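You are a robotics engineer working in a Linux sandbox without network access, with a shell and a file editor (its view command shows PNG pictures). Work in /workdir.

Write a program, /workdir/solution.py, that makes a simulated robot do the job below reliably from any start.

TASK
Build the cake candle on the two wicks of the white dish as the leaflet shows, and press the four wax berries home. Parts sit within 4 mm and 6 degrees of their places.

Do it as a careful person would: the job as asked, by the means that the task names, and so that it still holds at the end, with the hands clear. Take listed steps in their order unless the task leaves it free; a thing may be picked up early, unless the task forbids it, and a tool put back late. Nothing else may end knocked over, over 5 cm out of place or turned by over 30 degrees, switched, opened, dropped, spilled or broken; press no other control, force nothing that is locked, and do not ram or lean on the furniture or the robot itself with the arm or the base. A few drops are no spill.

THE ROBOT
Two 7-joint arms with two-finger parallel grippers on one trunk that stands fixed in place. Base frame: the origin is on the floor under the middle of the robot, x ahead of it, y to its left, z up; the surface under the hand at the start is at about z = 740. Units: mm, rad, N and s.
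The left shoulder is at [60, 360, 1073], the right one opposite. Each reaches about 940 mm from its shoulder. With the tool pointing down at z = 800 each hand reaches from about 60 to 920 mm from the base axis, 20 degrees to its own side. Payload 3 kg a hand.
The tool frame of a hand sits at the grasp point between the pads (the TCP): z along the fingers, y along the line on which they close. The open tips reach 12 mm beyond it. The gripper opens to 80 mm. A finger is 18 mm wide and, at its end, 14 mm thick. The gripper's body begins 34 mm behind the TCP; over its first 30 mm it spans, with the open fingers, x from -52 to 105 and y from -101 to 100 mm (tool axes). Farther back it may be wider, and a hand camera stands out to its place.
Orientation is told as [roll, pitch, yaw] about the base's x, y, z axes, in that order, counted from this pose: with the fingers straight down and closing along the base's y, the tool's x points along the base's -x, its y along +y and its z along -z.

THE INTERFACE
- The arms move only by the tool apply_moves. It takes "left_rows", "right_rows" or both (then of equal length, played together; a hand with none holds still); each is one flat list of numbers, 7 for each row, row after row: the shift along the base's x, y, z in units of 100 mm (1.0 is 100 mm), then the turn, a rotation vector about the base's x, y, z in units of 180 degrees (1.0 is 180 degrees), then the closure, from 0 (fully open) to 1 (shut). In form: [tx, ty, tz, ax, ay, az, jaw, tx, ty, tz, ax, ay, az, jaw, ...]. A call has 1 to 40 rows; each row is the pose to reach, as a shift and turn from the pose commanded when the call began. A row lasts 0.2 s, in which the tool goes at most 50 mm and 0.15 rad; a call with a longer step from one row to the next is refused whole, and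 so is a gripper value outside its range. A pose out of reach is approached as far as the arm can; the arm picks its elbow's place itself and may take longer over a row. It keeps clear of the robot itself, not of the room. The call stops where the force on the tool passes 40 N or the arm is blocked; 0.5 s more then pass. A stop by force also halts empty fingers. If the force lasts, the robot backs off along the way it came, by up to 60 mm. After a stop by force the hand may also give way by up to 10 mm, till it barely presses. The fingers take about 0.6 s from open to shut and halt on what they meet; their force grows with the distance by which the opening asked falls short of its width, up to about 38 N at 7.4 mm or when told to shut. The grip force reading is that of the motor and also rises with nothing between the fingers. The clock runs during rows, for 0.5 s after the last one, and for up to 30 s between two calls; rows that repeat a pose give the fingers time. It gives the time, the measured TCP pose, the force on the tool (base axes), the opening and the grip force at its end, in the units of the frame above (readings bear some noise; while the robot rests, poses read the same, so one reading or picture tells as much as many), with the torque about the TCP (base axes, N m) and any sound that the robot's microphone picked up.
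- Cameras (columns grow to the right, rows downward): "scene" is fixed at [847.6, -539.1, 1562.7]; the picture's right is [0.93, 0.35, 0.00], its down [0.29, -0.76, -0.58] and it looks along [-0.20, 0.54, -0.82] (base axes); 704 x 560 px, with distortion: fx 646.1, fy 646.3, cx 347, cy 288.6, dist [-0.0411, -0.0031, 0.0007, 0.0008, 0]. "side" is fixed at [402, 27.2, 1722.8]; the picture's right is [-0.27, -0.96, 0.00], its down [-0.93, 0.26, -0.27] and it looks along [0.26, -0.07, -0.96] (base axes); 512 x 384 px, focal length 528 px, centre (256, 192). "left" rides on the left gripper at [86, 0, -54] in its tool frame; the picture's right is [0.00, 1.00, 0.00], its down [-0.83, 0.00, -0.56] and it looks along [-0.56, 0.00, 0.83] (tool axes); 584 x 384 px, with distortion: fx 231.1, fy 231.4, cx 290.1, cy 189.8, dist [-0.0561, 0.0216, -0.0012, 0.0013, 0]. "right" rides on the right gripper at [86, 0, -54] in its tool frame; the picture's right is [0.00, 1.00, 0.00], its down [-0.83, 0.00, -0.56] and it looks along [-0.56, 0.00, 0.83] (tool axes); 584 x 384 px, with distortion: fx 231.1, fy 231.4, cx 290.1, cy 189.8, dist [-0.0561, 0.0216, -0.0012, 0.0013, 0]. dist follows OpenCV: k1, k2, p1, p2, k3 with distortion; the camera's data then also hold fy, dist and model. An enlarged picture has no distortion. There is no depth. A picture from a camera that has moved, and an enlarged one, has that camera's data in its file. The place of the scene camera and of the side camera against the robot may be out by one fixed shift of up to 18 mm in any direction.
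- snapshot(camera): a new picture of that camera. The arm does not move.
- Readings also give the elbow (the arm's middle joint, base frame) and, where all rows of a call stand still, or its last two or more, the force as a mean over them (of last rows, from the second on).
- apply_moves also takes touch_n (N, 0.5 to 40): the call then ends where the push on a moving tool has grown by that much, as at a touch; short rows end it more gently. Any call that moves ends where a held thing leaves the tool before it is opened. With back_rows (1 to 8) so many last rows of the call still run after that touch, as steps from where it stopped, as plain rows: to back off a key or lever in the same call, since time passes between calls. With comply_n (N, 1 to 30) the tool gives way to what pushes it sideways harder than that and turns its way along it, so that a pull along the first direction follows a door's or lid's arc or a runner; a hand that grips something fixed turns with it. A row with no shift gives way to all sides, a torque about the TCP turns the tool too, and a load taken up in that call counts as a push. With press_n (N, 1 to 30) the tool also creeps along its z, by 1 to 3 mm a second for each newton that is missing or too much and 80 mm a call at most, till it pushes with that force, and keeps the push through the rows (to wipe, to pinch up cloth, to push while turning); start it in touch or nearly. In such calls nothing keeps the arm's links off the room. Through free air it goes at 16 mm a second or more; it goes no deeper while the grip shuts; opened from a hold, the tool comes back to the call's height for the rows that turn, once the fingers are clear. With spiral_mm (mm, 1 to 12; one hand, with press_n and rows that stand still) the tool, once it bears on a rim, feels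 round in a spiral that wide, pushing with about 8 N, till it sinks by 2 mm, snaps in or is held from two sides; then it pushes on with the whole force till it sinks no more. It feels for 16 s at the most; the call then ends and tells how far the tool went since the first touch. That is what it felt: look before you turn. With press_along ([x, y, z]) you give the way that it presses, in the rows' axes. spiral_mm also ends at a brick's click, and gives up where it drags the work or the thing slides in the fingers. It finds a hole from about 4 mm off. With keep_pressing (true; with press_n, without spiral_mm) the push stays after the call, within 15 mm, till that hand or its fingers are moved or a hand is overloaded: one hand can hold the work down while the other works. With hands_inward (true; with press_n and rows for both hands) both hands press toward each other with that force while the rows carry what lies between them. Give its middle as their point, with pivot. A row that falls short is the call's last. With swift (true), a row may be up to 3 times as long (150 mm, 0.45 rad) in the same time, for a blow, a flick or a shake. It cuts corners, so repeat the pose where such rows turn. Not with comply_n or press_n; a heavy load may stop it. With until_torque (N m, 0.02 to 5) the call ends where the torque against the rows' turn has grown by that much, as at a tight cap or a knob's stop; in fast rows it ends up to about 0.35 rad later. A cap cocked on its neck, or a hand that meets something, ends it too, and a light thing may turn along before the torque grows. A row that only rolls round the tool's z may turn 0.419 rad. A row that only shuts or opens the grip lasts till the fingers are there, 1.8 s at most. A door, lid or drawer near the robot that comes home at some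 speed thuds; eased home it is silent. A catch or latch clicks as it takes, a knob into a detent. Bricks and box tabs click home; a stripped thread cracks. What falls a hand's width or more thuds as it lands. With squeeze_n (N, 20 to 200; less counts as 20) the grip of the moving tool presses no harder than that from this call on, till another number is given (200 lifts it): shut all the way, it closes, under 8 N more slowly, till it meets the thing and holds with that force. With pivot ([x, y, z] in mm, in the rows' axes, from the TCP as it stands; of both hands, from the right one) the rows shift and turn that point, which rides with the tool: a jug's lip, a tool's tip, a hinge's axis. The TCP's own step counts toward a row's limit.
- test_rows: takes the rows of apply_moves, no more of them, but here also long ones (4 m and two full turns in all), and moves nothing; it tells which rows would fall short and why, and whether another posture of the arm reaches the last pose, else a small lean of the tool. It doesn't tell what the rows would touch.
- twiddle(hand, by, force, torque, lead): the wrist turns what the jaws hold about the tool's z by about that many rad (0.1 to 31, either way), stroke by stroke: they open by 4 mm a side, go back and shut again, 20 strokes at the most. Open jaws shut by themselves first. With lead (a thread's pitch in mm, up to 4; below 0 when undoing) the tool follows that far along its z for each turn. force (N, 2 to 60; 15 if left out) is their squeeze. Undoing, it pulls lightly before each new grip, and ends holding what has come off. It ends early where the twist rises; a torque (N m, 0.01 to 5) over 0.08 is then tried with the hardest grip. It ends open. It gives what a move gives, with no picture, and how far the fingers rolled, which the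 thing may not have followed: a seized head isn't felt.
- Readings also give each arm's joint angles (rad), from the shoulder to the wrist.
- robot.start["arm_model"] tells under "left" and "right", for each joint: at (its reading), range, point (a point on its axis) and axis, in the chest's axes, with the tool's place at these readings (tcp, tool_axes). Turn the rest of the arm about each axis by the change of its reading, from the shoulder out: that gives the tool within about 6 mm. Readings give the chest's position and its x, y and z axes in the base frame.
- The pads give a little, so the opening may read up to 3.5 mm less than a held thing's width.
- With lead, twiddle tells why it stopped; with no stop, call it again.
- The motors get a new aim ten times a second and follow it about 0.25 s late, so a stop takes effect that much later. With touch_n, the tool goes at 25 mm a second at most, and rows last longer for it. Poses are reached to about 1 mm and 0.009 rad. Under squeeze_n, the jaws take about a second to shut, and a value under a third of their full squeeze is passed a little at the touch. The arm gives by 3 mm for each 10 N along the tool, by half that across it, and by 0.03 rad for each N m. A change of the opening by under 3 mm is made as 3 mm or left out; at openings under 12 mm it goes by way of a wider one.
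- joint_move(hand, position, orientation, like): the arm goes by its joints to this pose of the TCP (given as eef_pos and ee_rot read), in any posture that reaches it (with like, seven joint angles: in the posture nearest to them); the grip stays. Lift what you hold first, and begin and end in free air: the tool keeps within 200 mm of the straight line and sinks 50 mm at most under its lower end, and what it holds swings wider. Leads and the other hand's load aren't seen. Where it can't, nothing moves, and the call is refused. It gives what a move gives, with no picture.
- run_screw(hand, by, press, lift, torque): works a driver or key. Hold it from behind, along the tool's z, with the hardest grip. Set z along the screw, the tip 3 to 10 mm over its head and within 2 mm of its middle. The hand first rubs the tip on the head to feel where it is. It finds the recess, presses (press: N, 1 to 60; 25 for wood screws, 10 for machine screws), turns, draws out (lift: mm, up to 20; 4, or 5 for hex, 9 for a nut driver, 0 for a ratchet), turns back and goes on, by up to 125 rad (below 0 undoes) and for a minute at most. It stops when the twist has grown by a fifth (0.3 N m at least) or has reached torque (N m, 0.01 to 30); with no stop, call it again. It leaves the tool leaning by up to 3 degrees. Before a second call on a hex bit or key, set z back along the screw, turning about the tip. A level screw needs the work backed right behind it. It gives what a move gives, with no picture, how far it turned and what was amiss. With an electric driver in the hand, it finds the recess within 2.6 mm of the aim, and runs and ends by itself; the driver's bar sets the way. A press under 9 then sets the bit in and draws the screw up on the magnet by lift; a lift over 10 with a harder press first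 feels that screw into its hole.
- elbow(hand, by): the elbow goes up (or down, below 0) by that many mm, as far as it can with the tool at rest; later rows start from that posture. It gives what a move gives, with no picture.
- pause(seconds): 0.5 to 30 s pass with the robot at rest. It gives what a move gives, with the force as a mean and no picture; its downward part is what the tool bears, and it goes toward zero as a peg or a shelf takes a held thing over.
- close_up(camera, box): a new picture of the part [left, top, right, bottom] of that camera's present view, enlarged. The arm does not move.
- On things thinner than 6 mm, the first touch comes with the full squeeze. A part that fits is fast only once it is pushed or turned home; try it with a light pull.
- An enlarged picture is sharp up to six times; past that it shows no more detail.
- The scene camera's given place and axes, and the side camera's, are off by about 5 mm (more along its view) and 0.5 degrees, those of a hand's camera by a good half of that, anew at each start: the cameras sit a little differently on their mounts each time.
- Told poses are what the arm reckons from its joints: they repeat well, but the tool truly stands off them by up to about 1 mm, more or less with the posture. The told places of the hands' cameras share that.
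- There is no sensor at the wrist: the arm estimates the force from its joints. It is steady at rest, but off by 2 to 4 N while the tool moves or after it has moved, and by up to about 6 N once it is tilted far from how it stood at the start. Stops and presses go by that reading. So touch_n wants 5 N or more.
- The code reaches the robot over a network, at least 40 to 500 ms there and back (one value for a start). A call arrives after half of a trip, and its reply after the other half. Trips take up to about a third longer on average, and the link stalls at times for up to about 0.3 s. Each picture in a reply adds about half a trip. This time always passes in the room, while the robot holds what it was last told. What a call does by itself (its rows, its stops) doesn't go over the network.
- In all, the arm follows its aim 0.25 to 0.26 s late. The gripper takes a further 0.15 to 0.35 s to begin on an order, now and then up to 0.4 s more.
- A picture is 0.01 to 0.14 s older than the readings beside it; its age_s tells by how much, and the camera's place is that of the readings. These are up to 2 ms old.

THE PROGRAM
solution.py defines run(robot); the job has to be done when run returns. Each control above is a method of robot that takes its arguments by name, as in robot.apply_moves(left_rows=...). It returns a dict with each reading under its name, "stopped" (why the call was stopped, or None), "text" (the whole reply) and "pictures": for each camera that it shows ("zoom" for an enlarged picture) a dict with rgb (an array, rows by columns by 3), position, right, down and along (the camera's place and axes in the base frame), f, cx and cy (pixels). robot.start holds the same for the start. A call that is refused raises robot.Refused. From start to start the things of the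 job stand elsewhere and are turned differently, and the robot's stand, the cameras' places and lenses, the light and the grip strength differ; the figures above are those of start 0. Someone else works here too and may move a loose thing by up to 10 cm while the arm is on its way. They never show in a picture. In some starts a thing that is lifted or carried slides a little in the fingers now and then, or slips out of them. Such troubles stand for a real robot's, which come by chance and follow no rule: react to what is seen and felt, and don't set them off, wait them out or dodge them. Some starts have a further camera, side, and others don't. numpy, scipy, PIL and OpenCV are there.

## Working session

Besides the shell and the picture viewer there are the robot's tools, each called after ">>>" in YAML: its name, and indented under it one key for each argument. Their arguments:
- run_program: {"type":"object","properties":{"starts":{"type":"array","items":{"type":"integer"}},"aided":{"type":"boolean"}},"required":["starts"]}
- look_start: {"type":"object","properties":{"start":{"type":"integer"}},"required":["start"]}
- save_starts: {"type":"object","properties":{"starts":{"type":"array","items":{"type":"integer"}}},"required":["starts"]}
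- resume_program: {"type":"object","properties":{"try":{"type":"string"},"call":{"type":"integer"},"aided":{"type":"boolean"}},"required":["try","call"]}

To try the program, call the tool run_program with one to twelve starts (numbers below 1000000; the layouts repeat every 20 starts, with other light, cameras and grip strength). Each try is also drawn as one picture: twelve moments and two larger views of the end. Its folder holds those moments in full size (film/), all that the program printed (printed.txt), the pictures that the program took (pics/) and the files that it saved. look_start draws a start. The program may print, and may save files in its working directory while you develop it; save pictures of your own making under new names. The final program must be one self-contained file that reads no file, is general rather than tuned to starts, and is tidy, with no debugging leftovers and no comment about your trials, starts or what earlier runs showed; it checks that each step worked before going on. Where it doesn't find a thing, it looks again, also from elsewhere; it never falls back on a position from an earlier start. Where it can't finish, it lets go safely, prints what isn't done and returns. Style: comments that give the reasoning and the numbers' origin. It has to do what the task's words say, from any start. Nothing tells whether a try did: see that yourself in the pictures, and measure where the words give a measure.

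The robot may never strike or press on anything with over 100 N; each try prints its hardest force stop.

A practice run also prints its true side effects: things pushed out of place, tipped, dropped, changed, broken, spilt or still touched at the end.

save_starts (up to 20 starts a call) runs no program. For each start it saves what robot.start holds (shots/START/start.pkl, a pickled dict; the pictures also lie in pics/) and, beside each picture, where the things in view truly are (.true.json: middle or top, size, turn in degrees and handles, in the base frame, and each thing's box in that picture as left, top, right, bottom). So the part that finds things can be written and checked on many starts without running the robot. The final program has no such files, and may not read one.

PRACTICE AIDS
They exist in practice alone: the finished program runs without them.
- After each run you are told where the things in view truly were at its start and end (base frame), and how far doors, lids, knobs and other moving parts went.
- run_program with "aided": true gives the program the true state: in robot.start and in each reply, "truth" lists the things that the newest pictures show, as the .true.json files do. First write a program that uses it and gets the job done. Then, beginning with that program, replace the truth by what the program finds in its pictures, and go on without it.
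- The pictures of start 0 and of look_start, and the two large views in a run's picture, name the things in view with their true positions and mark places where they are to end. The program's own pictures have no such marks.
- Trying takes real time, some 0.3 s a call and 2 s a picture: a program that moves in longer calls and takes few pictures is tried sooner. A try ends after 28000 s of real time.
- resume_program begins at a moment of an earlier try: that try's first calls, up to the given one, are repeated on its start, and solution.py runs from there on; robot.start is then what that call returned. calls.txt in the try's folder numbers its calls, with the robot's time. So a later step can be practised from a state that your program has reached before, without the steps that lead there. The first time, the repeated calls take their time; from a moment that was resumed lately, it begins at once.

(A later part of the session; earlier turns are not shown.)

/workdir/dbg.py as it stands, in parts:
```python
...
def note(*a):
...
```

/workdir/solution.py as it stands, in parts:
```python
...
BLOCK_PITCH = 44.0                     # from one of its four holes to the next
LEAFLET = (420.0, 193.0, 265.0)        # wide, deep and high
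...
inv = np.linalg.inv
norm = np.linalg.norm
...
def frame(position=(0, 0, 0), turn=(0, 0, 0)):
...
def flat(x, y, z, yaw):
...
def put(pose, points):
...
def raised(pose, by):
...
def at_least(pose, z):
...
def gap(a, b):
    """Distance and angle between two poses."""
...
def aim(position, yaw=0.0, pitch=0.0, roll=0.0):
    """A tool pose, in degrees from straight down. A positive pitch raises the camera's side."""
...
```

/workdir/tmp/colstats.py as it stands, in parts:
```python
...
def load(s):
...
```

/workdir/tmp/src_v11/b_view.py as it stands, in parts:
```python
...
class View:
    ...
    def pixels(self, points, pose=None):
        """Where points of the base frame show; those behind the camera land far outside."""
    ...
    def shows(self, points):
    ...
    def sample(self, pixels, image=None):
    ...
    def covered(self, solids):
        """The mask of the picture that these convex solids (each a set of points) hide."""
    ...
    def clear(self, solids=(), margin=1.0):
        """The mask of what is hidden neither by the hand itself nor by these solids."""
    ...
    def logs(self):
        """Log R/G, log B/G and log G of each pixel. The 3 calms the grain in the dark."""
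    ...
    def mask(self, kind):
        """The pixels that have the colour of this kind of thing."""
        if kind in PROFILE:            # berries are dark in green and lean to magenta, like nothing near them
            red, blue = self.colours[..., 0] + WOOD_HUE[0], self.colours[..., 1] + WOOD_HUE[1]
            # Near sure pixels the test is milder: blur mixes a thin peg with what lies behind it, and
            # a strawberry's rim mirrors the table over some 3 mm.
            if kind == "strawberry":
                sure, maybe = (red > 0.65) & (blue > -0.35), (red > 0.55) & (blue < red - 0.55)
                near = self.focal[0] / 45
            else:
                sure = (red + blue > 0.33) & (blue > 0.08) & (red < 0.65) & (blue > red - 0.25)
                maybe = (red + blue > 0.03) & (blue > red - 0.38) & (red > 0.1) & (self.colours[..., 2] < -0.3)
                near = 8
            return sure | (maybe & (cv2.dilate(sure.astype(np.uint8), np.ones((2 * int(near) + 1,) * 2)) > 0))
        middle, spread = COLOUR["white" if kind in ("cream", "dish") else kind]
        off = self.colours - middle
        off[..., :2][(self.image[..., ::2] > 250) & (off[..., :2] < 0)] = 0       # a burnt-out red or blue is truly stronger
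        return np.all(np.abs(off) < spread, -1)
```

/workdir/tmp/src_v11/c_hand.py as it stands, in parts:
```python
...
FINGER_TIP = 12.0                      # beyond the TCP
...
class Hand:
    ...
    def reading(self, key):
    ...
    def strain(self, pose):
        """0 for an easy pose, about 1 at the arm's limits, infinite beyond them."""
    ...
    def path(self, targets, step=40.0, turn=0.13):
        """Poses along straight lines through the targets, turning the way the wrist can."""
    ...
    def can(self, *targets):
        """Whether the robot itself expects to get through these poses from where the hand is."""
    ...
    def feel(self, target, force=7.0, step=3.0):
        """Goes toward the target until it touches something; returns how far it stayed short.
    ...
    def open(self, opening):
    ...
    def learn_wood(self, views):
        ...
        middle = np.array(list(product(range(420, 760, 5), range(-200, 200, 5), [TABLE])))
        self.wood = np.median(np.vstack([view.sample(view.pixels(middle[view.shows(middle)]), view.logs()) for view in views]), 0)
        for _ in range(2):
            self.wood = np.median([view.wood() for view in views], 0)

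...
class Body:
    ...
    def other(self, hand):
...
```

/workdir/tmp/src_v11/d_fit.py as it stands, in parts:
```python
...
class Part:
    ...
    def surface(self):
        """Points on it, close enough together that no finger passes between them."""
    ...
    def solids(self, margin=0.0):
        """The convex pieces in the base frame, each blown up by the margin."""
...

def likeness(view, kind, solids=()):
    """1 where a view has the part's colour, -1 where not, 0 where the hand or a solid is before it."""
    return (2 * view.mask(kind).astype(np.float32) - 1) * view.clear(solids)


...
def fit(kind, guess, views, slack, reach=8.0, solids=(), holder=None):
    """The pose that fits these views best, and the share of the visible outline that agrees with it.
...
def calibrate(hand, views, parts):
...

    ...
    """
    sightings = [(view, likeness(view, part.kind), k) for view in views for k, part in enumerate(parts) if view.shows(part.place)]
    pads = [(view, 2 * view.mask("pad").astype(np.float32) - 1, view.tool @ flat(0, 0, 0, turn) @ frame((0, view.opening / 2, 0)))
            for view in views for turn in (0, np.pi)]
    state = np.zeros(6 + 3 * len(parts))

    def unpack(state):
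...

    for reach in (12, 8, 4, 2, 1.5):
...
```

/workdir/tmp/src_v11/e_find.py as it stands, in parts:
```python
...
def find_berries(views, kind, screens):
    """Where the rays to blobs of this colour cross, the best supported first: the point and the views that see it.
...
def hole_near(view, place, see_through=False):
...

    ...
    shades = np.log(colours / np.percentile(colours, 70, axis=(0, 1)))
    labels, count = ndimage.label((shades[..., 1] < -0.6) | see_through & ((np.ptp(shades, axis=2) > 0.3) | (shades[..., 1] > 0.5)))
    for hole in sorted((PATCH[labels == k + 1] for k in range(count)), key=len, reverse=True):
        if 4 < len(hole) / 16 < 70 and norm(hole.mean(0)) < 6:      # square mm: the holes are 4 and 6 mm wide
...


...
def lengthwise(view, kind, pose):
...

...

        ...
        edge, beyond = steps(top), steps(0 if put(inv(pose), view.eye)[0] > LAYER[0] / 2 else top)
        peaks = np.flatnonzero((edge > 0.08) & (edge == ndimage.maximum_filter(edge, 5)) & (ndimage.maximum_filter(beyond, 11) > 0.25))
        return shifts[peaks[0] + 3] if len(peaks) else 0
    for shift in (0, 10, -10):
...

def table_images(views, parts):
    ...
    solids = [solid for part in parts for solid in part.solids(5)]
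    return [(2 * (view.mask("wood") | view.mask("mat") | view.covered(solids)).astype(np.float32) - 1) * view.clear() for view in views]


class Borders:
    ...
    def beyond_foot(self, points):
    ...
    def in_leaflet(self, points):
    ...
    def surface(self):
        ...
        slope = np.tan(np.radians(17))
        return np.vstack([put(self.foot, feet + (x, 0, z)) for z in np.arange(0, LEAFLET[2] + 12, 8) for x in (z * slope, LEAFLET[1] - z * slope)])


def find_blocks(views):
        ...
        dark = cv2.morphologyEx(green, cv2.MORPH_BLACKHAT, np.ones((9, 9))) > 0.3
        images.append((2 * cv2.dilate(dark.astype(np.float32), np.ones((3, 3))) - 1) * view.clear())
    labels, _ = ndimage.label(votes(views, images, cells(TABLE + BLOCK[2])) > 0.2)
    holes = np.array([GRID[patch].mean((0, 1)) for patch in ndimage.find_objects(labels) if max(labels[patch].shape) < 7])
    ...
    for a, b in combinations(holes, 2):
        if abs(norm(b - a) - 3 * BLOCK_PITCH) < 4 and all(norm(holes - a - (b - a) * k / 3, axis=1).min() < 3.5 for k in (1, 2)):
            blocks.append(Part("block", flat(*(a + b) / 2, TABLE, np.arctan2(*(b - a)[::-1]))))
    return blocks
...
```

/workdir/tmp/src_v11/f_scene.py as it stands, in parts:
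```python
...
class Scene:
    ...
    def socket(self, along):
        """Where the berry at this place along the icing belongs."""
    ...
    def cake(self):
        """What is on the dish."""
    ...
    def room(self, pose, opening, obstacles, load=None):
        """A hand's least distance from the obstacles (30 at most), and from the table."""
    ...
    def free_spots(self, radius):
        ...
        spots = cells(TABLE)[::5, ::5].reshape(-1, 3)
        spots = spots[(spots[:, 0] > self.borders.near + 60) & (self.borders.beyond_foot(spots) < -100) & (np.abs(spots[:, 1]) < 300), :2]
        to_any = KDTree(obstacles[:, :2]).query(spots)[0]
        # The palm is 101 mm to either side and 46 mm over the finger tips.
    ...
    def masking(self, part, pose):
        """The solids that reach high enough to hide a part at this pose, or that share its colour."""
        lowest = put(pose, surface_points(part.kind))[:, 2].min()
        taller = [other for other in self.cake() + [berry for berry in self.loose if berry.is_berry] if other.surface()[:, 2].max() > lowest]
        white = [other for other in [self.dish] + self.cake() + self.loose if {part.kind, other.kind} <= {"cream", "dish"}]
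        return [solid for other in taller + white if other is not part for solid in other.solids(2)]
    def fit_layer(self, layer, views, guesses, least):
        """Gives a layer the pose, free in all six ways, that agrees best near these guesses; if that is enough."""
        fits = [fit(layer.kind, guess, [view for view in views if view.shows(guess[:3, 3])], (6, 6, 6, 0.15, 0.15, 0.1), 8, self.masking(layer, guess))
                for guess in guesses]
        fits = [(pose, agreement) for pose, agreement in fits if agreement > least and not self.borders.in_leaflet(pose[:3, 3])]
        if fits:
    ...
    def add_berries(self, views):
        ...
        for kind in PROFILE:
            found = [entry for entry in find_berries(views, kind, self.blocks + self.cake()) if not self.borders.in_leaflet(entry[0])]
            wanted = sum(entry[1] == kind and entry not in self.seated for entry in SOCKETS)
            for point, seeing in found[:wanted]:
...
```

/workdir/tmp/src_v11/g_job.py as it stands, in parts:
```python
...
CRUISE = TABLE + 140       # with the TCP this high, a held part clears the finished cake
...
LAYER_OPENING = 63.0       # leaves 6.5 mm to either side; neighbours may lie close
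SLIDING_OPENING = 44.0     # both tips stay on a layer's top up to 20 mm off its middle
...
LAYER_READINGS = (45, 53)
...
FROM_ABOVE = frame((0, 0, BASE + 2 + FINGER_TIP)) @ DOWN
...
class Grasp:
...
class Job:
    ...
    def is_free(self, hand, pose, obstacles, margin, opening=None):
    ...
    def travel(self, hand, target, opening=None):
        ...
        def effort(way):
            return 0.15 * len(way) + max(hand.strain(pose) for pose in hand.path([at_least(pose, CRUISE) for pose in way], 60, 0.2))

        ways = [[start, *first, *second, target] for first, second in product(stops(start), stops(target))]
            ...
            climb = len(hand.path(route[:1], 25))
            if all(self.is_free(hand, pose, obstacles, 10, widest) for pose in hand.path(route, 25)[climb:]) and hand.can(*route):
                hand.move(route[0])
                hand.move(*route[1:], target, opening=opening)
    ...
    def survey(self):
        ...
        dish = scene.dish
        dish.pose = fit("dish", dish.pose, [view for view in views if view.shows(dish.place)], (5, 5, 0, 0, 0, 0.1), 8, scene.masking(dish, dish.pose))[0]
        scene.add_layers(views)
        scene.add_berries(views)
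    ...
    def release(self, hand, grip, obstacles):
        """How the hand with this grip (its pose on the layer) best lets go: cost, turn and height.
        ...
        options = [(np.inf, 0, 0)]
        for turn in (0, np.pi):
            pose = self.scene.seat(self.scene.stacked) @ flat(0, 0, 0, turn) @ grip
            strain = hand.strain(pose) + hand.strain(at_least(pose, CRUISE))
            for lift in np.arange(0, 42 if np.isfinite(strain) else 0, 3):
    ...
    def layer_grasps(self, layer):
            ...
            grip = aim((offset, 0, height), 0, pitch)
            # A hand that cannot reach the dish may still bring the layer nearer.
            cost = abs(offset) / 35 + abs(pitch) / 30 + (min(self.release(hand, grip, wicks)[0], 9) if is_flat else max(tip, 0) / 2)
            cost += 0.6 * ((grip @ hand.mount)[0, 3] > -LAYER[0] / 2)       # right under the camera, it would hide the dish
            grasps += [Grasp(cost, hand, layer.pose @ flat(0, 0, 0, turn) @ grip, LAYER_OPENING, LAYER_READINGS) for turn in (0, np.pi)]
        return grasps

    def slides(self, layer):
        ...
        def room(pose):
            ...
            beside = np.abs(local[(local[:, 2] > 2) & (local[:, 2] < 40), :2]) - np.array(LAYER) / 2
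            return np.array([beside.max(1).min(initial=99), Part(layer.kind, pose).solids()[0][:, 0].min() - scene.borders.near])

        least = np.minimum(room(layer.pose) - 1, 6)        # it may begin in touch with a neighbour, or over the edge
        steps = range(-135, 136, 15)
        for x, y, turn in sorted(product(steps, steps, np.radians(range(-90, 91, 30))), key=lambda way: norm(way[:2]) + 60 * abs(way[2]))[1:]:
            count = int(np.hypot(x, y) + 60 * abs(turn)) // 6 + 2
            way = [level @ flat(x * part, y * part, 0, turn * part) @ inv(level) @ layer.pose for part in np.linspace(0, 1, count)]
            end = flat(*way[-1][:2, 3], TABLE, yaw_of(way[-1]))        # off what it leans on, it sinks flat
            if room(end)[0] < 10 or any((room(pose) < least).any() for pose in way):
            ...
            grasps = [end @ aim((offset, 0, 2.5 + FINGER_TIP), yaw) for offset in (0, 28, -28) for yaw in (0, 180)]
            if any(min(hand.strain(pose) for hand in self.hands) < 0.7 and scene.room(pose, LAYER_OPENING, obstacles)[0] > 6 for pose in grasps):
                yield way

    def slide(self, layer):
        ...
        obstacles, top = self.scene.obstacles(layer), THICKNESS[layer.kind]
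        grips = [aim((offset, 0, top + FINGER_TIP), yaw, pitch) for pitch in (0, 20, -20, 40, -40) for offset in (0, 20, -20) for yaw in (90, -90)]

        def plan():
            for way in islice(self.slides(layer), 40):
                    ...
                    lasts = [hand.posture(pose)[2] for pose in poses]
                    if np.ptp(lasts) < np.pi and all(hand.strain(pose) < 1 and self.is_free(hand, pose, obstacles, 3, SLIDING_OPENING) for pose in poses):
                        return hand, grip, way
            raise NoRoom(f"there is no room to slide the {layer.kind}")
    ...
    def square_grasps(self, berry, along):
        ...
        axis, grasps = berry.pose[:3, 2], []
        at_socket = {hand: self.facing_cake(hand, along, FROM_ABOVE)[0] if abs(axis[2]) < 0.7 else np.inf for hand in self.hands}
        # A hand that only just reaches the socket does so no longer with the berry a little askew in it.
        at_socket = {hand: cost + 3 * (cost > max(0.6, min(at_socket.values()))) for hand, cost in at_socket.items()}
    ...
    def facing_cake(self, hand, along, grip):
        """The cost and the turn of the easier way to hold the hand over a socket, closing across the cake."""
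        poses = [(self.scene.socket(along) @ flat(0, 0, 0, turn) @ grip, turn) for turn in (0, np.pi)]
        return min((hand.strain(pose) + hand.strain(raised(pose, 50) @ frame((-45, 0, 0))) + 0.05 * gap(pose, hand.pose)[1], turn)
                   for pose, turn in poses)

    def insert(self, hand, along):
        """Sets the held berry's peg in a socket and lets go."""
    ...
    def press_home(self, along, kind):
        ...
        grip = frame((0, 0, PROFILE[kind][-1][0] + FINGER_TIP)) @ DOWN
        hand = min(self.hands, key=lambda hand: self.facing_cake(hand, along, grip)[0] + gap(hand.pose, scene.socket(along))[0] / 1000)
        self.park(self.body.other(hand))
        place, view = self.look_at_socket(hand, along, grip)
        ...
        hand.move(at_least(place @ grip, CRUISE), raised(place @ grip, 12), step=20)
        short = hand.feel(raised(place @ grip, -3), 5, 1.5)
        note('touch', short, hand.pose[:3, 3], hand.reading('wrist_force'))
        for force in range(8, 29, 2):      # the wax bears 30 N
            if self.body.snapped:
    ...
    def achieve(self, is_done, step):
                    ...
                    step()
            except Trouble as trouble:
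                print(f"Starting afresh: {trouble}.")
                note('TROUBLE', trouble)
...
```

```bash
cd /workdir; cat > tmp/ed.py <<'E'
import sys; sys.path.insert(0,'tmp'); from sub import sub
sub('c_hand.py','''        self.wood = np.median(np.vstack([view.sample(view.pixels(middle[view.shows(middle)]), view.logs()) for view in views]), 0)
''','''        samples = [view.sample(view.pixels(middle[view.shows(middle)]), view.logs()) for view in views]
        self.wood = np.median(np.vstack(samples), 0)
''')
sub('d_fit.py','''    sightings = [(view, likeness(view, part.kind), k) for view in views for k, part in enumerate(parts) if view.shows(part.place)]
    pads = [(view, 2 * view.mask("pad").astype(np.float32) - 1, view.tool @ flat(0, 0, 0, turn) @ frame((0, view.opening / 2, 0)))
            for view in views for turn in (0, np.pi)]
''','''    sightings = [(view, likeness(view, part.kind), k)
                 for view in views for k, part in enumerate(parts) if view.shows(part.place)]
    pads = [(view, signed(view.mask("pad")), view.tool @ flat(0, 0, 0, turn) @ frame((0, view.opening / 2, 0)))
            for view in views for turn in (0, np.pi)]
''')
sub('d_fit.py','''def likeness(view, kind, solids=()):
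''','''def signed(mask):
    return 2 * mask.astype(np.float32) - 1


def likeness(view, kind, solids=()):
''')
sub('d_fit.py','''    return (2 * view.mask(kind).astype(np.float32) - 1) * view.clear(solids)
''','''    return signed(view.mask(kind)) * view.clear(solids)
''')
sub('e_find.py','''    labels, count = ndimage.label((shades[..., 1] < -0.6) | see_through & ((np.ptp(shades, axis=2) > 0.3) | (shades[..., 1] > 0.5)))
''','''    unlike = (np.ptp(shades, axis=2) > 0.3) | (shades[..., 1] > 0.5)
    labels, count = ndimage.label((shades[..., 1] < -0.6) | see_through & unlike)
''')
sub('e_find.py','''        peaks = np.flatnonzero((edge > 0.08) & (edge == ndimage.maximum_filter(edge, 5)) & (ndimage.maximum_filter(beyond, 11) > 0.25))
''','''        is_peak = (edge > 0.08) & (edge == ndimage.maximum_filter(edge, 5))
        peaks = np.flatnonzero(is_peak & (ndimage.maximum_filter(beyond, 11) > 0.25))
''')
sub('e_find.py','''    return [(2 * (view.mask("wood") | view.mask("mat") | view.covered(solids)).astype(np.float32) - 1) * view.clear() for view in views]
''','''    return [signed(view.mask("wood") | view.mask("mat") | view.covered(solids)) * view.clear() for view in views]
''')
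sub('e_find.py','''        return np.vstack([put(self.foot, feet + (x, 0, z)) for z in np.arange(0, LEAFLET[2] + 12, 8) for x in (z * slope, LEAFLET[1] - z * slope)])
''','''        return np.vstack([put(self.foot, feet + (x, 0, z))
                          for z in np.arange(0, LEAFLET[2] + 12, 8) for x in (z * slope, LEAFLET[1] - z * slope)])
''')
sub('e_find.py','''        images.append((2 * cv2.dilate(dark.astype(np.float32), np.ones((3, 3))) - 1) * view.clear())
''','''        images.append(cv2.dilate(signed(dark), np.ones((3, 3))) * view.clear())
''')
sub('e_find.py','''        if abs(norm(b - a) - 3 * BLOCK_PITCH) < 4 and all(norm(holes - a - (b - a) * k / 3, axis=1).min() < 3.5 for k in (1, 2)):
''','''        between = (a + (b - a) / 3, b + (a - b) / 3)
        if abs(norm(b - a) - 3 * BLOCK_PITCH) < 4 and all(norm(holes - hole, axis=1).min() < 3.5 for hole in between):
''')
sub('f_scene.py','''        spots = spots[(spots[:, 0] > self.borders.near + 60) & (self.borders.beyond_foot(spots) < -100) & (np.abs(spots[:, 1]) < 300), :2]
''','''        inland = (spots[:, 0] > self.borders.near + 60) & (self.borders.beyond_foot(spots) < -100)
        spots = spots[inland & (np.abs(spots[:, 1]) < 300), :2]
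''')
sub('f_scene.py','''        taller = [other for other in self.cake() + [berry for berry in self.loose if berry.is_berry] if other.surface()[:, 2].max() > lowest]
''','''        berries = [other for other in self.loose if other.is_berry]
        taller = [other for other in self.cake() + berries if other.surface()[:, 2].max() > lowest]
''')
sub('f_scene.py','''        fits = [fit(layer.kind, guess, [view for view in views if view.shows(guess[:3, 3])], (6, 6, 6, 0.15, 0.15, 0.1), 8, self.masking(layer, guess))
                for guess in guesses]
''','''        slack = (6, 6, 6, 0.15, 0.15, 0.1)
        fits = [fit(layer.kind, guess, showing(views, guess), slack, 8, self.masking(layer, guess)) for guess in guesses]
''')
sub('f_scene.py','''            found = [entry for entry in find_berries(views, kind, self.blocks + self.cake()) if not self.borders.in_leaflet(entry[0])]
''','''            found = find_berries(views, kind, self.blocks + self.cake())
            found = [(point, seeing) for point, seeing in found if not self.borders.in_leaflet(point)]
''')
sub('b_view.py','''        return np.all(np.abs(off) < spread, -1)
''','''        return np.all(np.abs(off) < spread, -1)


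def showing(views, pose):
    return [view for view in views if view.shows(pose[:3, 3])]
''')
sub('g_job.py','''        dish.pose = fit("dish", dish.pose, [view for view in views if view.shows(dish.place)], (5, 5, 0, 0, 0, 0.1), 8, scene.masking(dish, dish.pose))[0]
''','''        hidden = scene.masking(dish, dish.pose)
        dish.pose = fit("dish", dish.pose, showing(views, dish.pose), (5, 5, 0, 0, 0, 0.1), 8, hidden)[0]
''')
sub('g_job.py','''            return 0.15 * len(way) + max(hand.strain(pose) for pose in hand.path([at_least(pose, CRUISE) for pose in way], 60, 0.2))
''','''            poses = hand.path([at_least(pose, CRUISE) for pose in way], 60, 0.2)
            return 0.15 * len(way) + max(hand.strain(pose) for pose in poses)
''')
sub('g_job.py','''            if all(self.is_free(hand, pose, obstacles, 10, widest) for pose in hand.path(route, 25)[climb:]) and hand.can(*route):
''','''            crossing = hand.path(route, 25)[climb:]
            if all(self.is_free(hand, pose, obstacles, 10, widest) for pose in crossing) and hand.can(*route):
''')
sub('g_job.py','''            # A hand that cannot reach the dish may still bring the layer nearer.
            cost = abs(offset) / 35 + abs(pitch) / 30 + (min(self.release(hand, grip, wicks)[0], 9) if is_flat else max(tip, 0) / 2)
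''','''            cost = abs(offset) / 35 + abs(pitch) / 30
            # A hand that cannot reach the dish may still bring the layer nearer.
            cost += min(self.release(hand, grip, wicks)[0], 9) if is_flat else max(tip, 0) / 2
''')
sub('g_job.py','''            grasps += [Grasp(cost, hand, layer.pose @ flat(0, 0, 0, turn) @ grip, LAYER_OPENING, LAYER_READINGS) for turn in (0, np.pi)]
''','''            for turn in (0, np.pi):
                grasps.append(Grasp(cost, hand, layer.pose @ flat(0, 0, 0, turn) @ grip, LAYER_OPENING, LAYER_READINGS))
''')
sub('g_job.py','''            return np.array([beside.max(1).min(initial=99), Part(layer.kind, pose).solids()[0][:, 0].min() - scene.borders.near])
''','''            nearest = Part(layer.kind, pose).solids()[0][:, 0].min()
            return np.array([beside.max(1).min(initial=99), nearest - scene.borders.near])
''')
sub('g_job.py','''        steps = range(-135, 136, 15)
        for x, y, turn in sorted(product(steps, steps, np.radians(range(-90, 91, 30))), key=lambda way: norm(way[:2]) + 60 * abs(way[2]))[1:]:
            count = int(np.hypot(x, y) + 60 * abs(turn)) // 6 + 2
            way = [level @ flat(x * part, y * part, 0, turn * part) @ inv(level) @ layer.pose for part in np.linspace(0, 1, count)]
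''','''        steps, turns = range(-135, 136, 15), np.radians(range(-90, 91, 30))
        for x, y, turn in sorted(product(steps, steps, turns), key=lambda way: norm(way[:2]) + 60 * abs(way[2]))[1:]:
            parts = np.linspace(0, 1, int(np.hypot(x, y) + 60 * abs(turn)) // 6 + 2)
            way = [level @ flat(x * part, y * part, 0, turn * part) @ inv(level) @ layer.pose for part in parts]
''')
sub('g_job.py','''            if any(min(hand.strain(pose) for hand in self.hands) < 0.7 and scene.room(pose, LAYER_OPENING, obstacles)[0] > 6 for pose in grasps):
''','''            easy = (pose for pose in grasps if min(hand.strain(pose) for hand in self.hands) < 0.7)
            if any(scene.room(pose, LAYER_OPENING, obstacles)[0] > 6 for pose in easy):
''')
sub('g_job.py','''        grips = [aim((offset, 0, top + FINGER_TIP), yaw, pitch) for pitch in (0, 20, -20, 40, -40) for offset in (0, 20, -20) for yaw in (90, -90)]
''','''        grips = [aim((offset, 0, top + FINGER_TIP), yaw, pitch)
                 for pitch, offset, yaw in product((0, 20, -20, 40, -40), (0, 20, -20), (90, -90))]
''')
sub('g_job.py','''                    if np.ptp(lasts) < np.pi and all(hand.strain(pose) < 1 and self.is_free(hand, pose, obstacles, 3, SLIDING_OPENING) for pose in poses):
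''','''                    free = (hand.strain(pose) < 1 and self.is_free(hand, pose, obstacles, 3, SLIDING_OPENING) for pose in poses)
                    if np.ptp(lasts) < np.pi and all(free):
''')
sub('g_job.py','''        at_socket = {hand: self.facing_cake(hand, along, FROM_ABOVE)[0] if abs(axis[2]) < 0.7 else np.inf for hand in self.hands}
''','''        is_lying = abs(axis[2]) < 0.7
        at_socket = {hand: self.facing_cake(hand, along, FROM_ABOVE)[0] if is_lying else np.inf for hand in self.hands}
''')
sub('g_job.py','''        return min((hand.strain(pose) + hand.strain(raised(pose, 50) @ frame((-45, 0, 0))) + 0.05 * gap(pose, hand.pose)[1], turn)
                   for pose, turn in poses)
''','''        looking = frame((-45, 0, -50))
        return min((hand.strain(pose) + hand.strain(pose @ looking) + 0.05 * gap(pose, hand.pose)[1], turn) for pose, turn in poses)
''') if 0 else None
sub('g_job.py','''        hand = min(self.hands, key=lambda hand: self.facing_cake(hand, along, grip)[0] + gap(hand.pose, scene.socket(along))[0] / 1000)
''','''        socket = scene.socket(along)
        hand = min(self.hands, key=lambda hand: self.facing_cake(hand, along, grip)[0] + gap(hand.pose, socket)[0] / 1000)
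''')
sub('g_job.py','''        short = hand.feel(raised(place @ grip, -3), 5, 1.5)
        note('touch', short, hand.pose[:3, 3], hand.reading('wrist_force'))
''','''        hand.feel(raised(place @ grip, -3), 5, 1.5)
        note('touch', hand.pose[:3, 3], hand.reading('wrist_force'))
''')
sub('g_job.py','''            except Trouble as trouble:
''','''            except (Trouble, ValueError, cv2.error) as trouble:        # a fit fails so on a picture that shows nothing usable
''')
E
python tmp/ed.py && ./final.sh && python tmp/unused.py; awk 'length>130{print FILENAME": "FNR": "length}' solution.py; grep -n -i -E "start [0-9]|run [0-9]|trial|tried|earlier|debug" solution.py
```

```text
1929 solution.py
undefined set()
72:    """A step did not work out; it may be tried again."""
865:    """The pose of the berry at this point, and how well it agrees: it is tried in all directions."""
```

>>> run_program:
  starts: [400]

```text
start 400: the program ran to its end; ended at 1203 s after 715 calls; force stops 0; side effects: none; picture: runs/076_start400/film.png
truly, at the start (base frame, mm): wicked cake dish middle [635.0, -15.0, 787.0], turned -90.0 degrees; brown wax sponge middle [675.0, 143.0, 747.0], turned -164.0 degrees; wax cream layer middle [677.0, -152.0, 745.0], turned -174.0 degrees; pink wax sponge middle [466.0, -215.0, 747.0], turned -151.0 degrees; wax cream layer middle [454.0, -44.0, 745.0], turned -114.0 degrees; yellow wax sponge middle [527.0, 162.0, 747.0], turned 119.0 degrees; green wax icing middle [681.0, -266.0, 746.0], turned 72.0 degrees; wax strawberry middle [831.0, 9.0, 750.0], turned 8.0 degrees; wax blackberry middle [775.0, 61.0, 749.0], turned -116.0 degrees; wax blackberry middle [770.0, -211.0, 749.0], turned 177.0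 degrees; wax strawberry middle [838.0, -196.0, 750.0], turned -179.0 degrees; unwicked tin middle [620.0, -408.0, 753.0], turned -90.0 degrees; red tape gun middle [603.0, 326.0, 769.0], turned 0.0 degrees; unwicked tin middle [712.0, -408.0, 753.0], turned -90.0 degrees; unwicked tin middle [620.0, -500.0, 753.0], turned -90.0 degrees; unwicked tin middle [712.0, -500.0, 753.0], turned -90.0 degrees
truly, at the end (base frame, mm): wicked cake dish middle [635.0, -15.0, 787.0], turned -90.0 degrees; brown wax sponge middle [635.0, -14.0, 756.0], turned 90.0 degrees; wax cream layer middle [635.0, -15.0, 768.0], turned -90.0 degrees; pink wax sponge middle [635.0, -15.0, 780.0], turned 90.0 degrees; wax cream layer middle [636.0, -14.0, 792.0], turned -90.0 degrees; yellow wax sponge middle [635.0, -16.0, 804.0], turned 89.0 degrees; green wax icing middle [635.0, -14.0, 816.0], turned 90.0 degrees; wax strawberry middle [636.0, -62.0, 829.0], turned -164.0 degrees; wax blackberry middle [635.0, -27.0, 827.0], turned -74.0 degrees; wax blackberry middle [635.0, -1.0, 827.0], turned -89.0 degrees; wax strawberry middle [635.0, 34.0, 829.0], turned -120.0 degrees; unwicked tin middle [620.0, -500.0, 753.0], turned -90.0 degrees; unwicked tin middle [620.0, -408.0, 753.0], turned -90.0 degrees; red tape gun middle [603.0, 326.0, 769.0], turned 0.0 degrees; unwicked tin middle [712.0, -500.0, 753.0], turned -90.0 degrees; unwicked tin middle [712.0, -408.0, 753.0], turned -90.0 degrees
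truly, parts that move: brown carton back bottom flap turns from 90 (shut) to 0 (open) degrees: 0 at the start, 0 to 0 on the way, 0 at the end; brown carton right bottom flap turns from 90 (shut) to 0 (open) degrees: -0 at the start, -0 to -0 on the way, -0 at the end; brown carton back wall turns from 90 (shut) to 0 (open) degrees: 178 at the start, 178 to 178 on the way, 178 at the end; brown carton right wall turns from 90 (shut) to 0 (open) degrees: 2 at the start, 2 to 2 on the way, 2 at the end; brown carton front bottom flap turns from 90 (shut) to 0 (open) degrees: 0 at the start, 0 to 0 on the way, 0 at the end; brown carton right top flap turns from 90 (shut) to 0 (open) degrees: -0 at the start, -0 to -0 on the way, -0 at the end
Starting afresh: the left hand fell short by 0 mm and 0.01 rad (stopped in row 3 (left hand): the held thing left the tool; the commanded pose is now the measured one).
The cake candle is built and its berries are home.
```

```bash
cd /workdir; wc -l solution.py; cmp solution.py tmp/final.py && echo same; tail -5 solution.py; ls runs | tail -3; cp solution.py tmp/final_v1.py
```

```text
1929 solution.py
same
        print(f"Not done: {', '.join(missing)}." if missing else "The cake candle is built and its berries are home.")


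def run(robot):
    Job(robot).work()
075_start179
075_start183
076_start400
```

View /workdir/runs/076_start400/film.png

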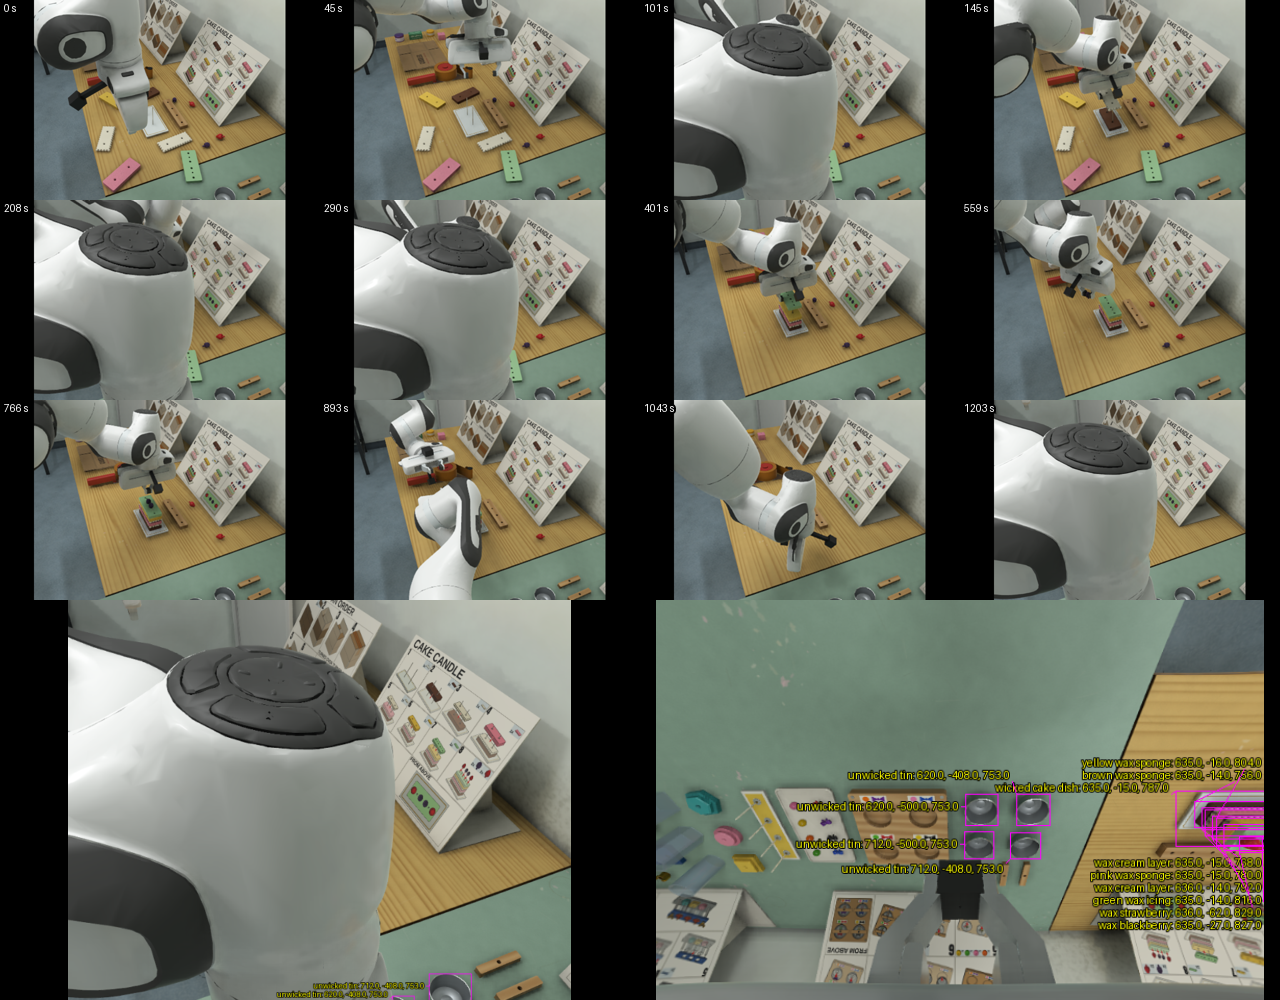

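```bash
cd /workdir; python - <<'E'
import glob,json,numpy as np,re
P={}
for f in glob.glob('shots/*/pics/000_scene.json')+glob.glob('runs/*/pics/000_scene.json'):
    d=json.load(open(f)); n=int(re.search(r'(?:shots/|start)(\d+)',f).group(1)); P[n]=d['position']
print(len(P), P.get(400), P.get(0))
A=np.array(list(P.values())); print(A.min(0),A.max(0))
for l in range(20):
    B=np.array([p for n,p in P.items() if n%20==l]); print(l,len(B),B.mean(0).round(),B.std(0).round())
Q=[]
for f in glob.glob('shots/*/pics/000_side.json'):
    Q.append(json.load(open(f))['position'])
Q=np.array(Q); print(Q.min(0),Q.max(0))
E
cat runs/076_start400/pics/000_scene.json; tail -5 runs/076_start400/calls.txt | cut -c1-300
```

```text
253 [397.9, -685.6, 1406.6] [847.6, -539.1, 1562.7]
[ -301.3 -1429.5  1318.6] [1018.6 1279.3 2034. ]
0 15 [ 628.    0. 1514.] [280. 672. 153.]
1 13 [ 348. -365. 1536.] [191. 784. 160.]
2 13 [ 247.  795. 1567.] [239. 402. 194.]
3 14 [ 300.  259. 1512.] [315. 649. 156.]
4 11 [ 640. -238. 1527.] [312. 502. 136.]
5 11 [ 370.  188. 1533.] [280. 798. 156.]
6 12 [ 436.   52. 1495.] [335. 575. 155.]
7 12 [ 500.  106. 1599.] [331. 701. 168.]
8 11 [ 436. -103. 1489.] [338. 634.  63.]
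9 13 [ 511.  263. 1507.] [381. 603. 104.]
10 13 [ 463.  -65. 1488.] [327. 609. 112.]
11 12 [ 498. -334. 1515.] [380. 503. 152.]
12 12 [ 444.  321. 1567.] [338. 726. 153.]
13 12 [ 244.  283. 1536.] [328. 711.  97.]
14 15 [ 362.  365. 1494.] [350. 591. 115.]
15 13 [ 323. -276. 1480.] [282. 662.  88.]
16 14 [ 363.  405. 1525.] [316. 555. 188.]
17 12 [ 266.  202. 1519.] [302. 743. 161.]
18 13 [ 406.  354. 1455.] [260. 524.  98.]
19 12 [ 409. -218. 1527.] [366. 637. 199.]
[ -331.4 -1395.5  1318.1] [1001.1 1678.  2318.7]
{"position": [397.9, -685.6, 1406.6], "right": [0.9249, -0.3803, 0.0], "down": [-0.2389, -0.5809, -0.7781], "along": [0.2959, 0.7197, -0.6281], "f": 691.5, "cx": 347.0, "cy": 288.6, "fy": 691.7, "dist": [-0.0411, -0.0031, 0.0007, 0.0008, 0], "model": "radial", "age_s": 0.053}711 1195.2 s apply_moves
712 1196.3 s apply_moves
713 1196.8 s test_rows
714 1197.9 s apply_moves
715 1202.9 s apply_moves
```

```bash
cd /workdir; python - <<'E'
import glob,json,numpy as np,re,pickle,os
P={}
for cam in('scene','side'):
  for f in glob.glob(f'shots/*/pics/000_{cam}.json')+glob.glob(f'runs/*/pics/000_{cam}.json'):
    d=json.load(open(f)); n=int(re.search(r'(?:shots/|start)(\d+)',f).group(1)); P[n,cam]=np.array(d['position'])
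def seg(p,a,b):
    t=np.clip((p-a)@(b-a)/((b-a)@(b-a)),0,1); return np.linalg.norm(p-a-t*(b-a))
R=[]
for k,p in P.items():
    d=min(min(seg(p,np.array([440,540*s,1050.]),np.array([440,540*s,1350.])),seg(p,np.array([360,520*s,1300.]),np.array([60,400*s,1400.]))) for s in(1,-1))
    R.append((round(d),k,p.tolist(),bool(glob.glob(f'runs/*_start{k[0]}'))))
for r in sorted(R)[:14]: print(r)
# nearest approach of an elbow or wrist to a fixed camera in logged runs
import sys; sys.path.insert(0,'.'); import lib
R=[]
for run in sorted(glob.glob('runs/07[1-5]*/log.pkl')+glob.glob('runs/06*/log.pkl'))[::1]:
    n=int(re.search(r'start(\d+)',run).group(1)); cams=[P[n,c] for c in('scene','side') if (n,c) in P]
    if not cams or min(c[2] for c in cams)>1480: continue
    L=pickle.load(open(run,'rb')); best=9e9
    for e in L:
        for h,T in e['tools'].items():
            w=T[:3,3]-270*T[:3,2]; el=np.array(e['state'][h+'_elbow'])
            best=min(best,*[min(seg(c,T[:3,3],w),seg(c,w,el)) for c in cams])
    R.append((round(best),run))
print(sorted(R)[:8])
E
```

```text
(50, (27, 'scene'), [365.4, -554.3, 1335.8], False)
(62, (295, 'side'), [159.5, 506.3, 1350.3], False)
(67, (1, 'scene'), [252.7, 521.1, 1386.1], False)
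(71, (261, 'scene'), [442.0, 584.1, 1406.0], False)
(77, (220, 'scene'), [434.1, 609.3, 1383.9], False)
(78, (315, 'side'), [296.1, 578.3, 1318.1], False)
(79, (243, 'scene'), [216.8, -547.4, 1335.1], False)
(89, (250, 'scene'), [160.9, -527.7, 1318.6], False)
(92, (242, 'side'), [337.5, -563.5, 1383.2], False)
(92, (263, 'scene'), [247.1, -568.6, 1358.3], False)
(94, (11, 'scene'), [193.9, 543.3, 1390.8], False)
(94, (285, 'scene'), [222.8, 539.1, 1404.3], False)
(98, (270, 'scene'), [252.1, -581.8, 1335.3], False)
(98, (303, 'side'), [237.6, -531.3, 1418.2], False)
[(109, 'runs/067_start310/log.pkl'), (127, 'runs/074_start160/log.pkl'), (133, 'runs/074_start156/log.pkl'), (144, 'runs/074_start161/log.pkl'), (154, 'runs/074_start157/log.pkl'), (158, 'runs/075_start174/log.pkl'), (170, 'runs/071_start146/log.pkl'), (176, 'runs/075_start179/log.pkl')]
```

>>> run_program:
  starts: [27,261,243]

```text
start 27: the program ran to its end; ended at 920 s after 706 calls; force stops 0; side effects: none; picture: runs/077_start27/film.png
truly, at the start (base frame, mm): wicked cake dish middle [648.0, 135.0, 787.0], turned -85.0 degrees; brown wax sponge middle [748.0, 340.0, 747.0], turned 138.0 degrees; wax cream layer middle [509.0, 87.0, 745.0], turned 4.0 degrees; pink wax sponge middle [487.0, -20.0, 747.0], turned 157.0 degrees; wax cream layer middle [473.0, 309.0, 745.0], turned 60.0 degrees; yellow wax sponge middle [589.0, 316.0, 747.0], turned -78.0 degrees; green wax icing middle [763.0, -22.0, 746.0], turned 147.0 degrees; wax strawberry middle [796.0, 66.0, 750.0], turned -141.0 degrees; wax blackberry middle [465.0, 186.0, 749.0], turned 172.0 degrees; wax blackberry middle [644.0, -53.0, 749.0], turned -107.0 degrees; wax strawberry middle [765.0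, 253.0, 750.0], turned -19.0 degrees; unwicked tin middle [620.0, -258.0, 753.0], turned -90.0 degrees; red tape gun middle [603.0, 476.0, 769.0], turned 0.0 degrees; unwicked tin middle [712.0, -258.0, 753.0], turned -90.0 degrees; unwicked tin middle [620.0, -350.0, 753.0], turned -90.0 degrees; berry block middle [740.0, 135.0, 748.0], turned -90.0 degrees
truly, at the end (base frame, mm): wicked cake dish middle [649.0, 135.0, 787.0], turned -85.0 degrees; brown wax sponge middle [648.0, 135.0, 756.0], turned 95.0 degrees; wax cream layer middle [649.0, 135.0, 768.0], turned -85.0 degrees; pink wax sponge middle [648.0, 136.0, 780.0], turned -85.0 degrees; wax cream layer middle [648.0, 136.0, 792.0], turned 95.0 degrees; yellow wax sponge middle [648.0, 135.0, 804.0], turned -85.0 degrees; green wax icing middle [648.0, 135.0, 816.0], turned -84.0 degrees; wax strawberry middle [654.0, 88.0, 829.0], turned 50.0 degrees; wax blackberry middle [647.0, 148.0, 827.0], turned 97.0 degrees; wax blackberry middle [650.0, 122.0, 827.0], turned -98.0 degrees; wax strawberry middle [643.0, 183.0, 829.0], turned 67.0 degrees; red tape gun middle [603.0, 476.0, 769.0], turned 0.0 degrees; unwicked tin middle [620.0, -350.0, 753.0], turned -90.0 degrees; unwicked tin middle [712.0, -350.0, 753.0], turned -90.0 degrees; unwicked tin middle [620.0, -258.0, 753.0], turned -90.0 degrees
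truly, parts that move: brown carton right bottom flap turns from 90 (shut) to 0 (open) degrees: -0 at the start, -0 to -0 on the way, -0 at the end; brown carton back bottom flap turns from 90 (shut) to 0 (open) degrees: 0 at the start, 0 to 0 on the way, 0 at the end; brown carton right wall turns from 90 (shut) to 0 (open) degrees: 2 at the start, 2 to 2 on the way, 2 at the end; brown carton back wall turns from 90 (shut) to 0 (open) degrees: 178 at the start, 178 to 178 on the way, 178 at the end; brown carton back top flap turns from 90 (shut) to 0 (open) degrees: 0 at the start, 0 to 0 on the way, 0 at the end
Starting afresh: the cream does not sit in the hand as it did.
The cake candle is built and its berries are home.

start 261: the program ran to its end; ended at 986 s after 686 calls; force stops 0; side effects: none; picture: runs/077_start261/film.png
truly, at the start (base frame, mm): wicked cake dish middle [691.0, -63.0, 787.0], turned -86.0 degrees; brown wax sponge middle [783.0, 109.0, 747.0], turned -153.0 degrees; wax cream layer middle [558.0, -184.0, 745.0], turned 162.0 degrees; pink wax sponge middle [504.0, -310.0, 747.0], turned -127.0 degrees; wax cream layer middle [533.0, -52.0, 745.0], turned 136.0 degrees; yellow wax sponge middle [543.0, 92.0, 747.0], turned 36.0 degrees; green wax icing middle [817.0, -283.0, 746.0], turned -61.0 degrees; wax strawberry middle [676.0, -185.0, 750.0], turned 92.0 degrees; wax blackberry middle [860.0, -16.0, 749.0], turned 172.0 degrees; wax blackberry middle [617.0, -117.0, 749.0], turned 67.0 degrees; wax strawberry middle [695.0, -276.0, 750.0], turned -172.0 degrees; red tape gun middle [654.0, 275.0, 769.0], turned 0.0 degrees; unwicked tin middle [670.0, -458.0, 753.0], turned -90.0 degrees
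truly, at the end (base frame, mm): wicked cake dish middle [692.0, -62.0, 787.0], turned -86.0 degrees; brown wax sponge middle [692.0, -61.0, 756.0], turned 94.0 degrees; wax cream layer middle [692.0, -61.0, 792.0], turned -86.0 degrees; pink wax sponge middle [692.0, -62.0, 780.0], turned -86.0 degrees; wax cream layer middle [692.0, -62.0, 768.0], turned 94.0 degrees; yellow wax sponge middle [692.0, -62.0, 804.0], turned 93.0 degrees; green wax icing middle [691.0, -63.0, 816.0], turned -86.0 degrees; wax strawberry middle [695.0, -111.0, 829.0], turned -131.0 degrees; wax blackberry middle [691.0, -50.0, 827.0], turned -101.0 degrees; wax blackberry middle [692.0, -76.0, 827.0], turned -103.0 degrees; wax strawberry middle [688.0, -15.0, 829.0], turned -114.0 degrees; brown carton back bottom flap middle [536.0, 485.0, 750.0], turned to 0.0 degrees (shut 90.0, open 0.0); brown carton front bottom flap middle [536.0, 615.0, 742.0], turned to 0.0 degrees (shut 90.0, open 0.0); brown carton left bottom flap middle [540.0, 645.0, 748.0], turned to 0.0 degrees (shut 90.0, open 0.0); brown carton back wall middle [620.0, 485.0, 750.0], turned to 178.0 degrees (shut 90.0, open 0.0); brown carton left wall middle [620.0, 645.0, 748.0], turned to 2.0 degrees (shut 90.0, open 0.0)
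truly, parts that move: brown carton back bottom flap turns from 90 (shut) to 0 (open) degrees: 0 at the start, 0 to 0 on the way, 0 at the end; brown carton front bottom flap turns from 90 (shut) to 0 (open) degrees: 0 at the start, 0 to 0 on the way, 0 at the end; brown carton right bottom flap turns from 90 (shut) to 0 (open) degrees: -0 at the start, -0 to -0 on the way, -0 at the end; brown carton left bottom flap turns from 90 (shut) to 0 (open) degrees: 0 at the start, 0 to 0 on the way, 0 at the end; brown carton back wall turns from 90 (shut) to 0 (open) degrees: 178 at the start, 178 to 178 on the way, 178 at the end; brown carton right wall turns from 90 (shut) to 0 (open) degrees: 2 at the start, 2 to 2 on the way, 2 at the end; brown carton back top flap turns from 90 (shut) to 0 (open) degrees: 0 at the start, 0 to 0 on the way, 0 at the end; brown carton right top flap turns from 90 (shut) to 0 (open) degrees: -0 at the start, -0 to -0 on the way, -0 at the end
The cake candle is built and its berries are home.

start 243: the program ran to its end; ended at 1033 s after 726 calls; force stops 0; side effects: none; picture: runs/077_start243/film.png
truly, at the start (base frame, mm): wicked cake dish middle [604.0, 75.0, 787.0], turned -92.0 degrees; brown wax sponge middle [690.0, 267.0, 747.0], turned -77.0 degrees; wax cream layer middle [465.0, -36.0, 745.0], turned -3.0 degrees; pink wax sponge middle [445.0, -122.0, 747.0], turned -1.0 degrees; wax cream layer middle [476.0, 171.0, 745.0], turned 132.0 degrees; yellow wax sponge middle [430.0, 303.0, 747.0], turned 1.0 degrees; green wax icing middle [652.0, -76.0, 746.0], turned 172.0 degrees; wax strawberry middle [472.0, 233.0, 750.0], turned 77.0 degrees; wax blackberry middle [506.0, 28.0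, 749.0], turned 179.0 degrees; wax blackberry middle [403.0, 39.0, 749.0], turned 131.0 degrees; wax strawberry middle [773.0, 75.0, 750.0], turned -12.0 degrees; red tape gun middle [553.0, 426.0, 769.0], turned 0.0 degrees; unwicked tin middle [662.0, -308.0, 753.0], turned -90.0 degrees; unwicked tin middle [570.0, -308.0, 753.0], turned -90.0 degrees; wick bar middle [767.0, -288.0, 745.0], turned 0.0 degrees; wick bar middle [767.0, -336.0, 745.0], turned 0.0 degrees
truly, at the end (base frame, mm): wicked cake dish middle [604.0, 75.0, 787.0], turned -92.0 degrees; brown wax sponge middle [603.0, 75.0, 756.0], turned -92.0 degrees; wax cream layer middle [603.0, 75.0, 792.0], turned -92.0 degrees; pink wax sponge middle [604.0, 76.0, 780.0], turned -92.0 degrees; wax cream layer middle [603.0, 75.0, 768.0], turned 88.0 degrees; yellow wax sponge middle [604.0, 75.0, 804.0], turned 88.0 degrees; green wax icing middle [603.0, 74.0, 816.0], turned 88.0 degrees; wax strawberry middle [605.0, 122.0, 829.0], turned -137.0 degrees; wax blackberry middle [603.0, 61.0, 827.0], turned -92.0 degrees; wax blackberry middle [604.0, 87.0, 827.0], turned 109.0 degrees; wax strawberry middle [601.0, 26.0, 829.0], turned -136.0 degrees; brown carton right bottom flap middle [440.0, 605.0, 744.0], turned to -0.0 degrees (shut 90.0, open 0.0); brown carton back bottom flap middle [436.0, 635.0, 750.0], turned to 0.0 degrees (shut 90.0, open 0.0); brown carton right wall middle [520.0, 605.0, 744.0], turned to 2.0 degrees (shut 90.0, open 0.0); brown carton back wall middle [520.0, 635.0, 750.0], turned to 178.0 degrees (shut 90.0, open 0.0); red tape gun middle [553.0, 426.0, 769.0], turned 0.0 degrees
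truly, parts that move: brown carton right bottom flap turns from 90 (shut) to 0 (open) degrees: -0 at the start, -0 to -0 on the way, -0 at the end; brown carton back bottom flap turns from 90 (shut) to 0 (open) degrees: 0 at the start, 0 to 0 on the way, 0 at the end; brown carton right wall turns from 90 (shut) to 0 (open) degrees: 2 at the start, 2 to 2 on the way, 2 at the end; brown carton back wall turns from 90 (shut) to 0 (open) degrees: 178 at the start, 178 to 178 on the way, 178 at the end; brown carton right top flap turns from 90 (shut) to 0 (open) degrees: -0 at the start, -0 to -0 on the way, -0 at the end; brown carton back top flap turns from 90 (shut) to 0 (open) degrees: 0 at the start, 0 to 0 on the way, 0 at the end
Starting afresh: the right hand fell short by 1 mm and 0.00 rad (stopped in row 3 (right hand): the held thing left the tool; the commanded pose is now the measured one).
Starting afresh: the pink is not where it was.
The cake candle is built and its berries are home.
```

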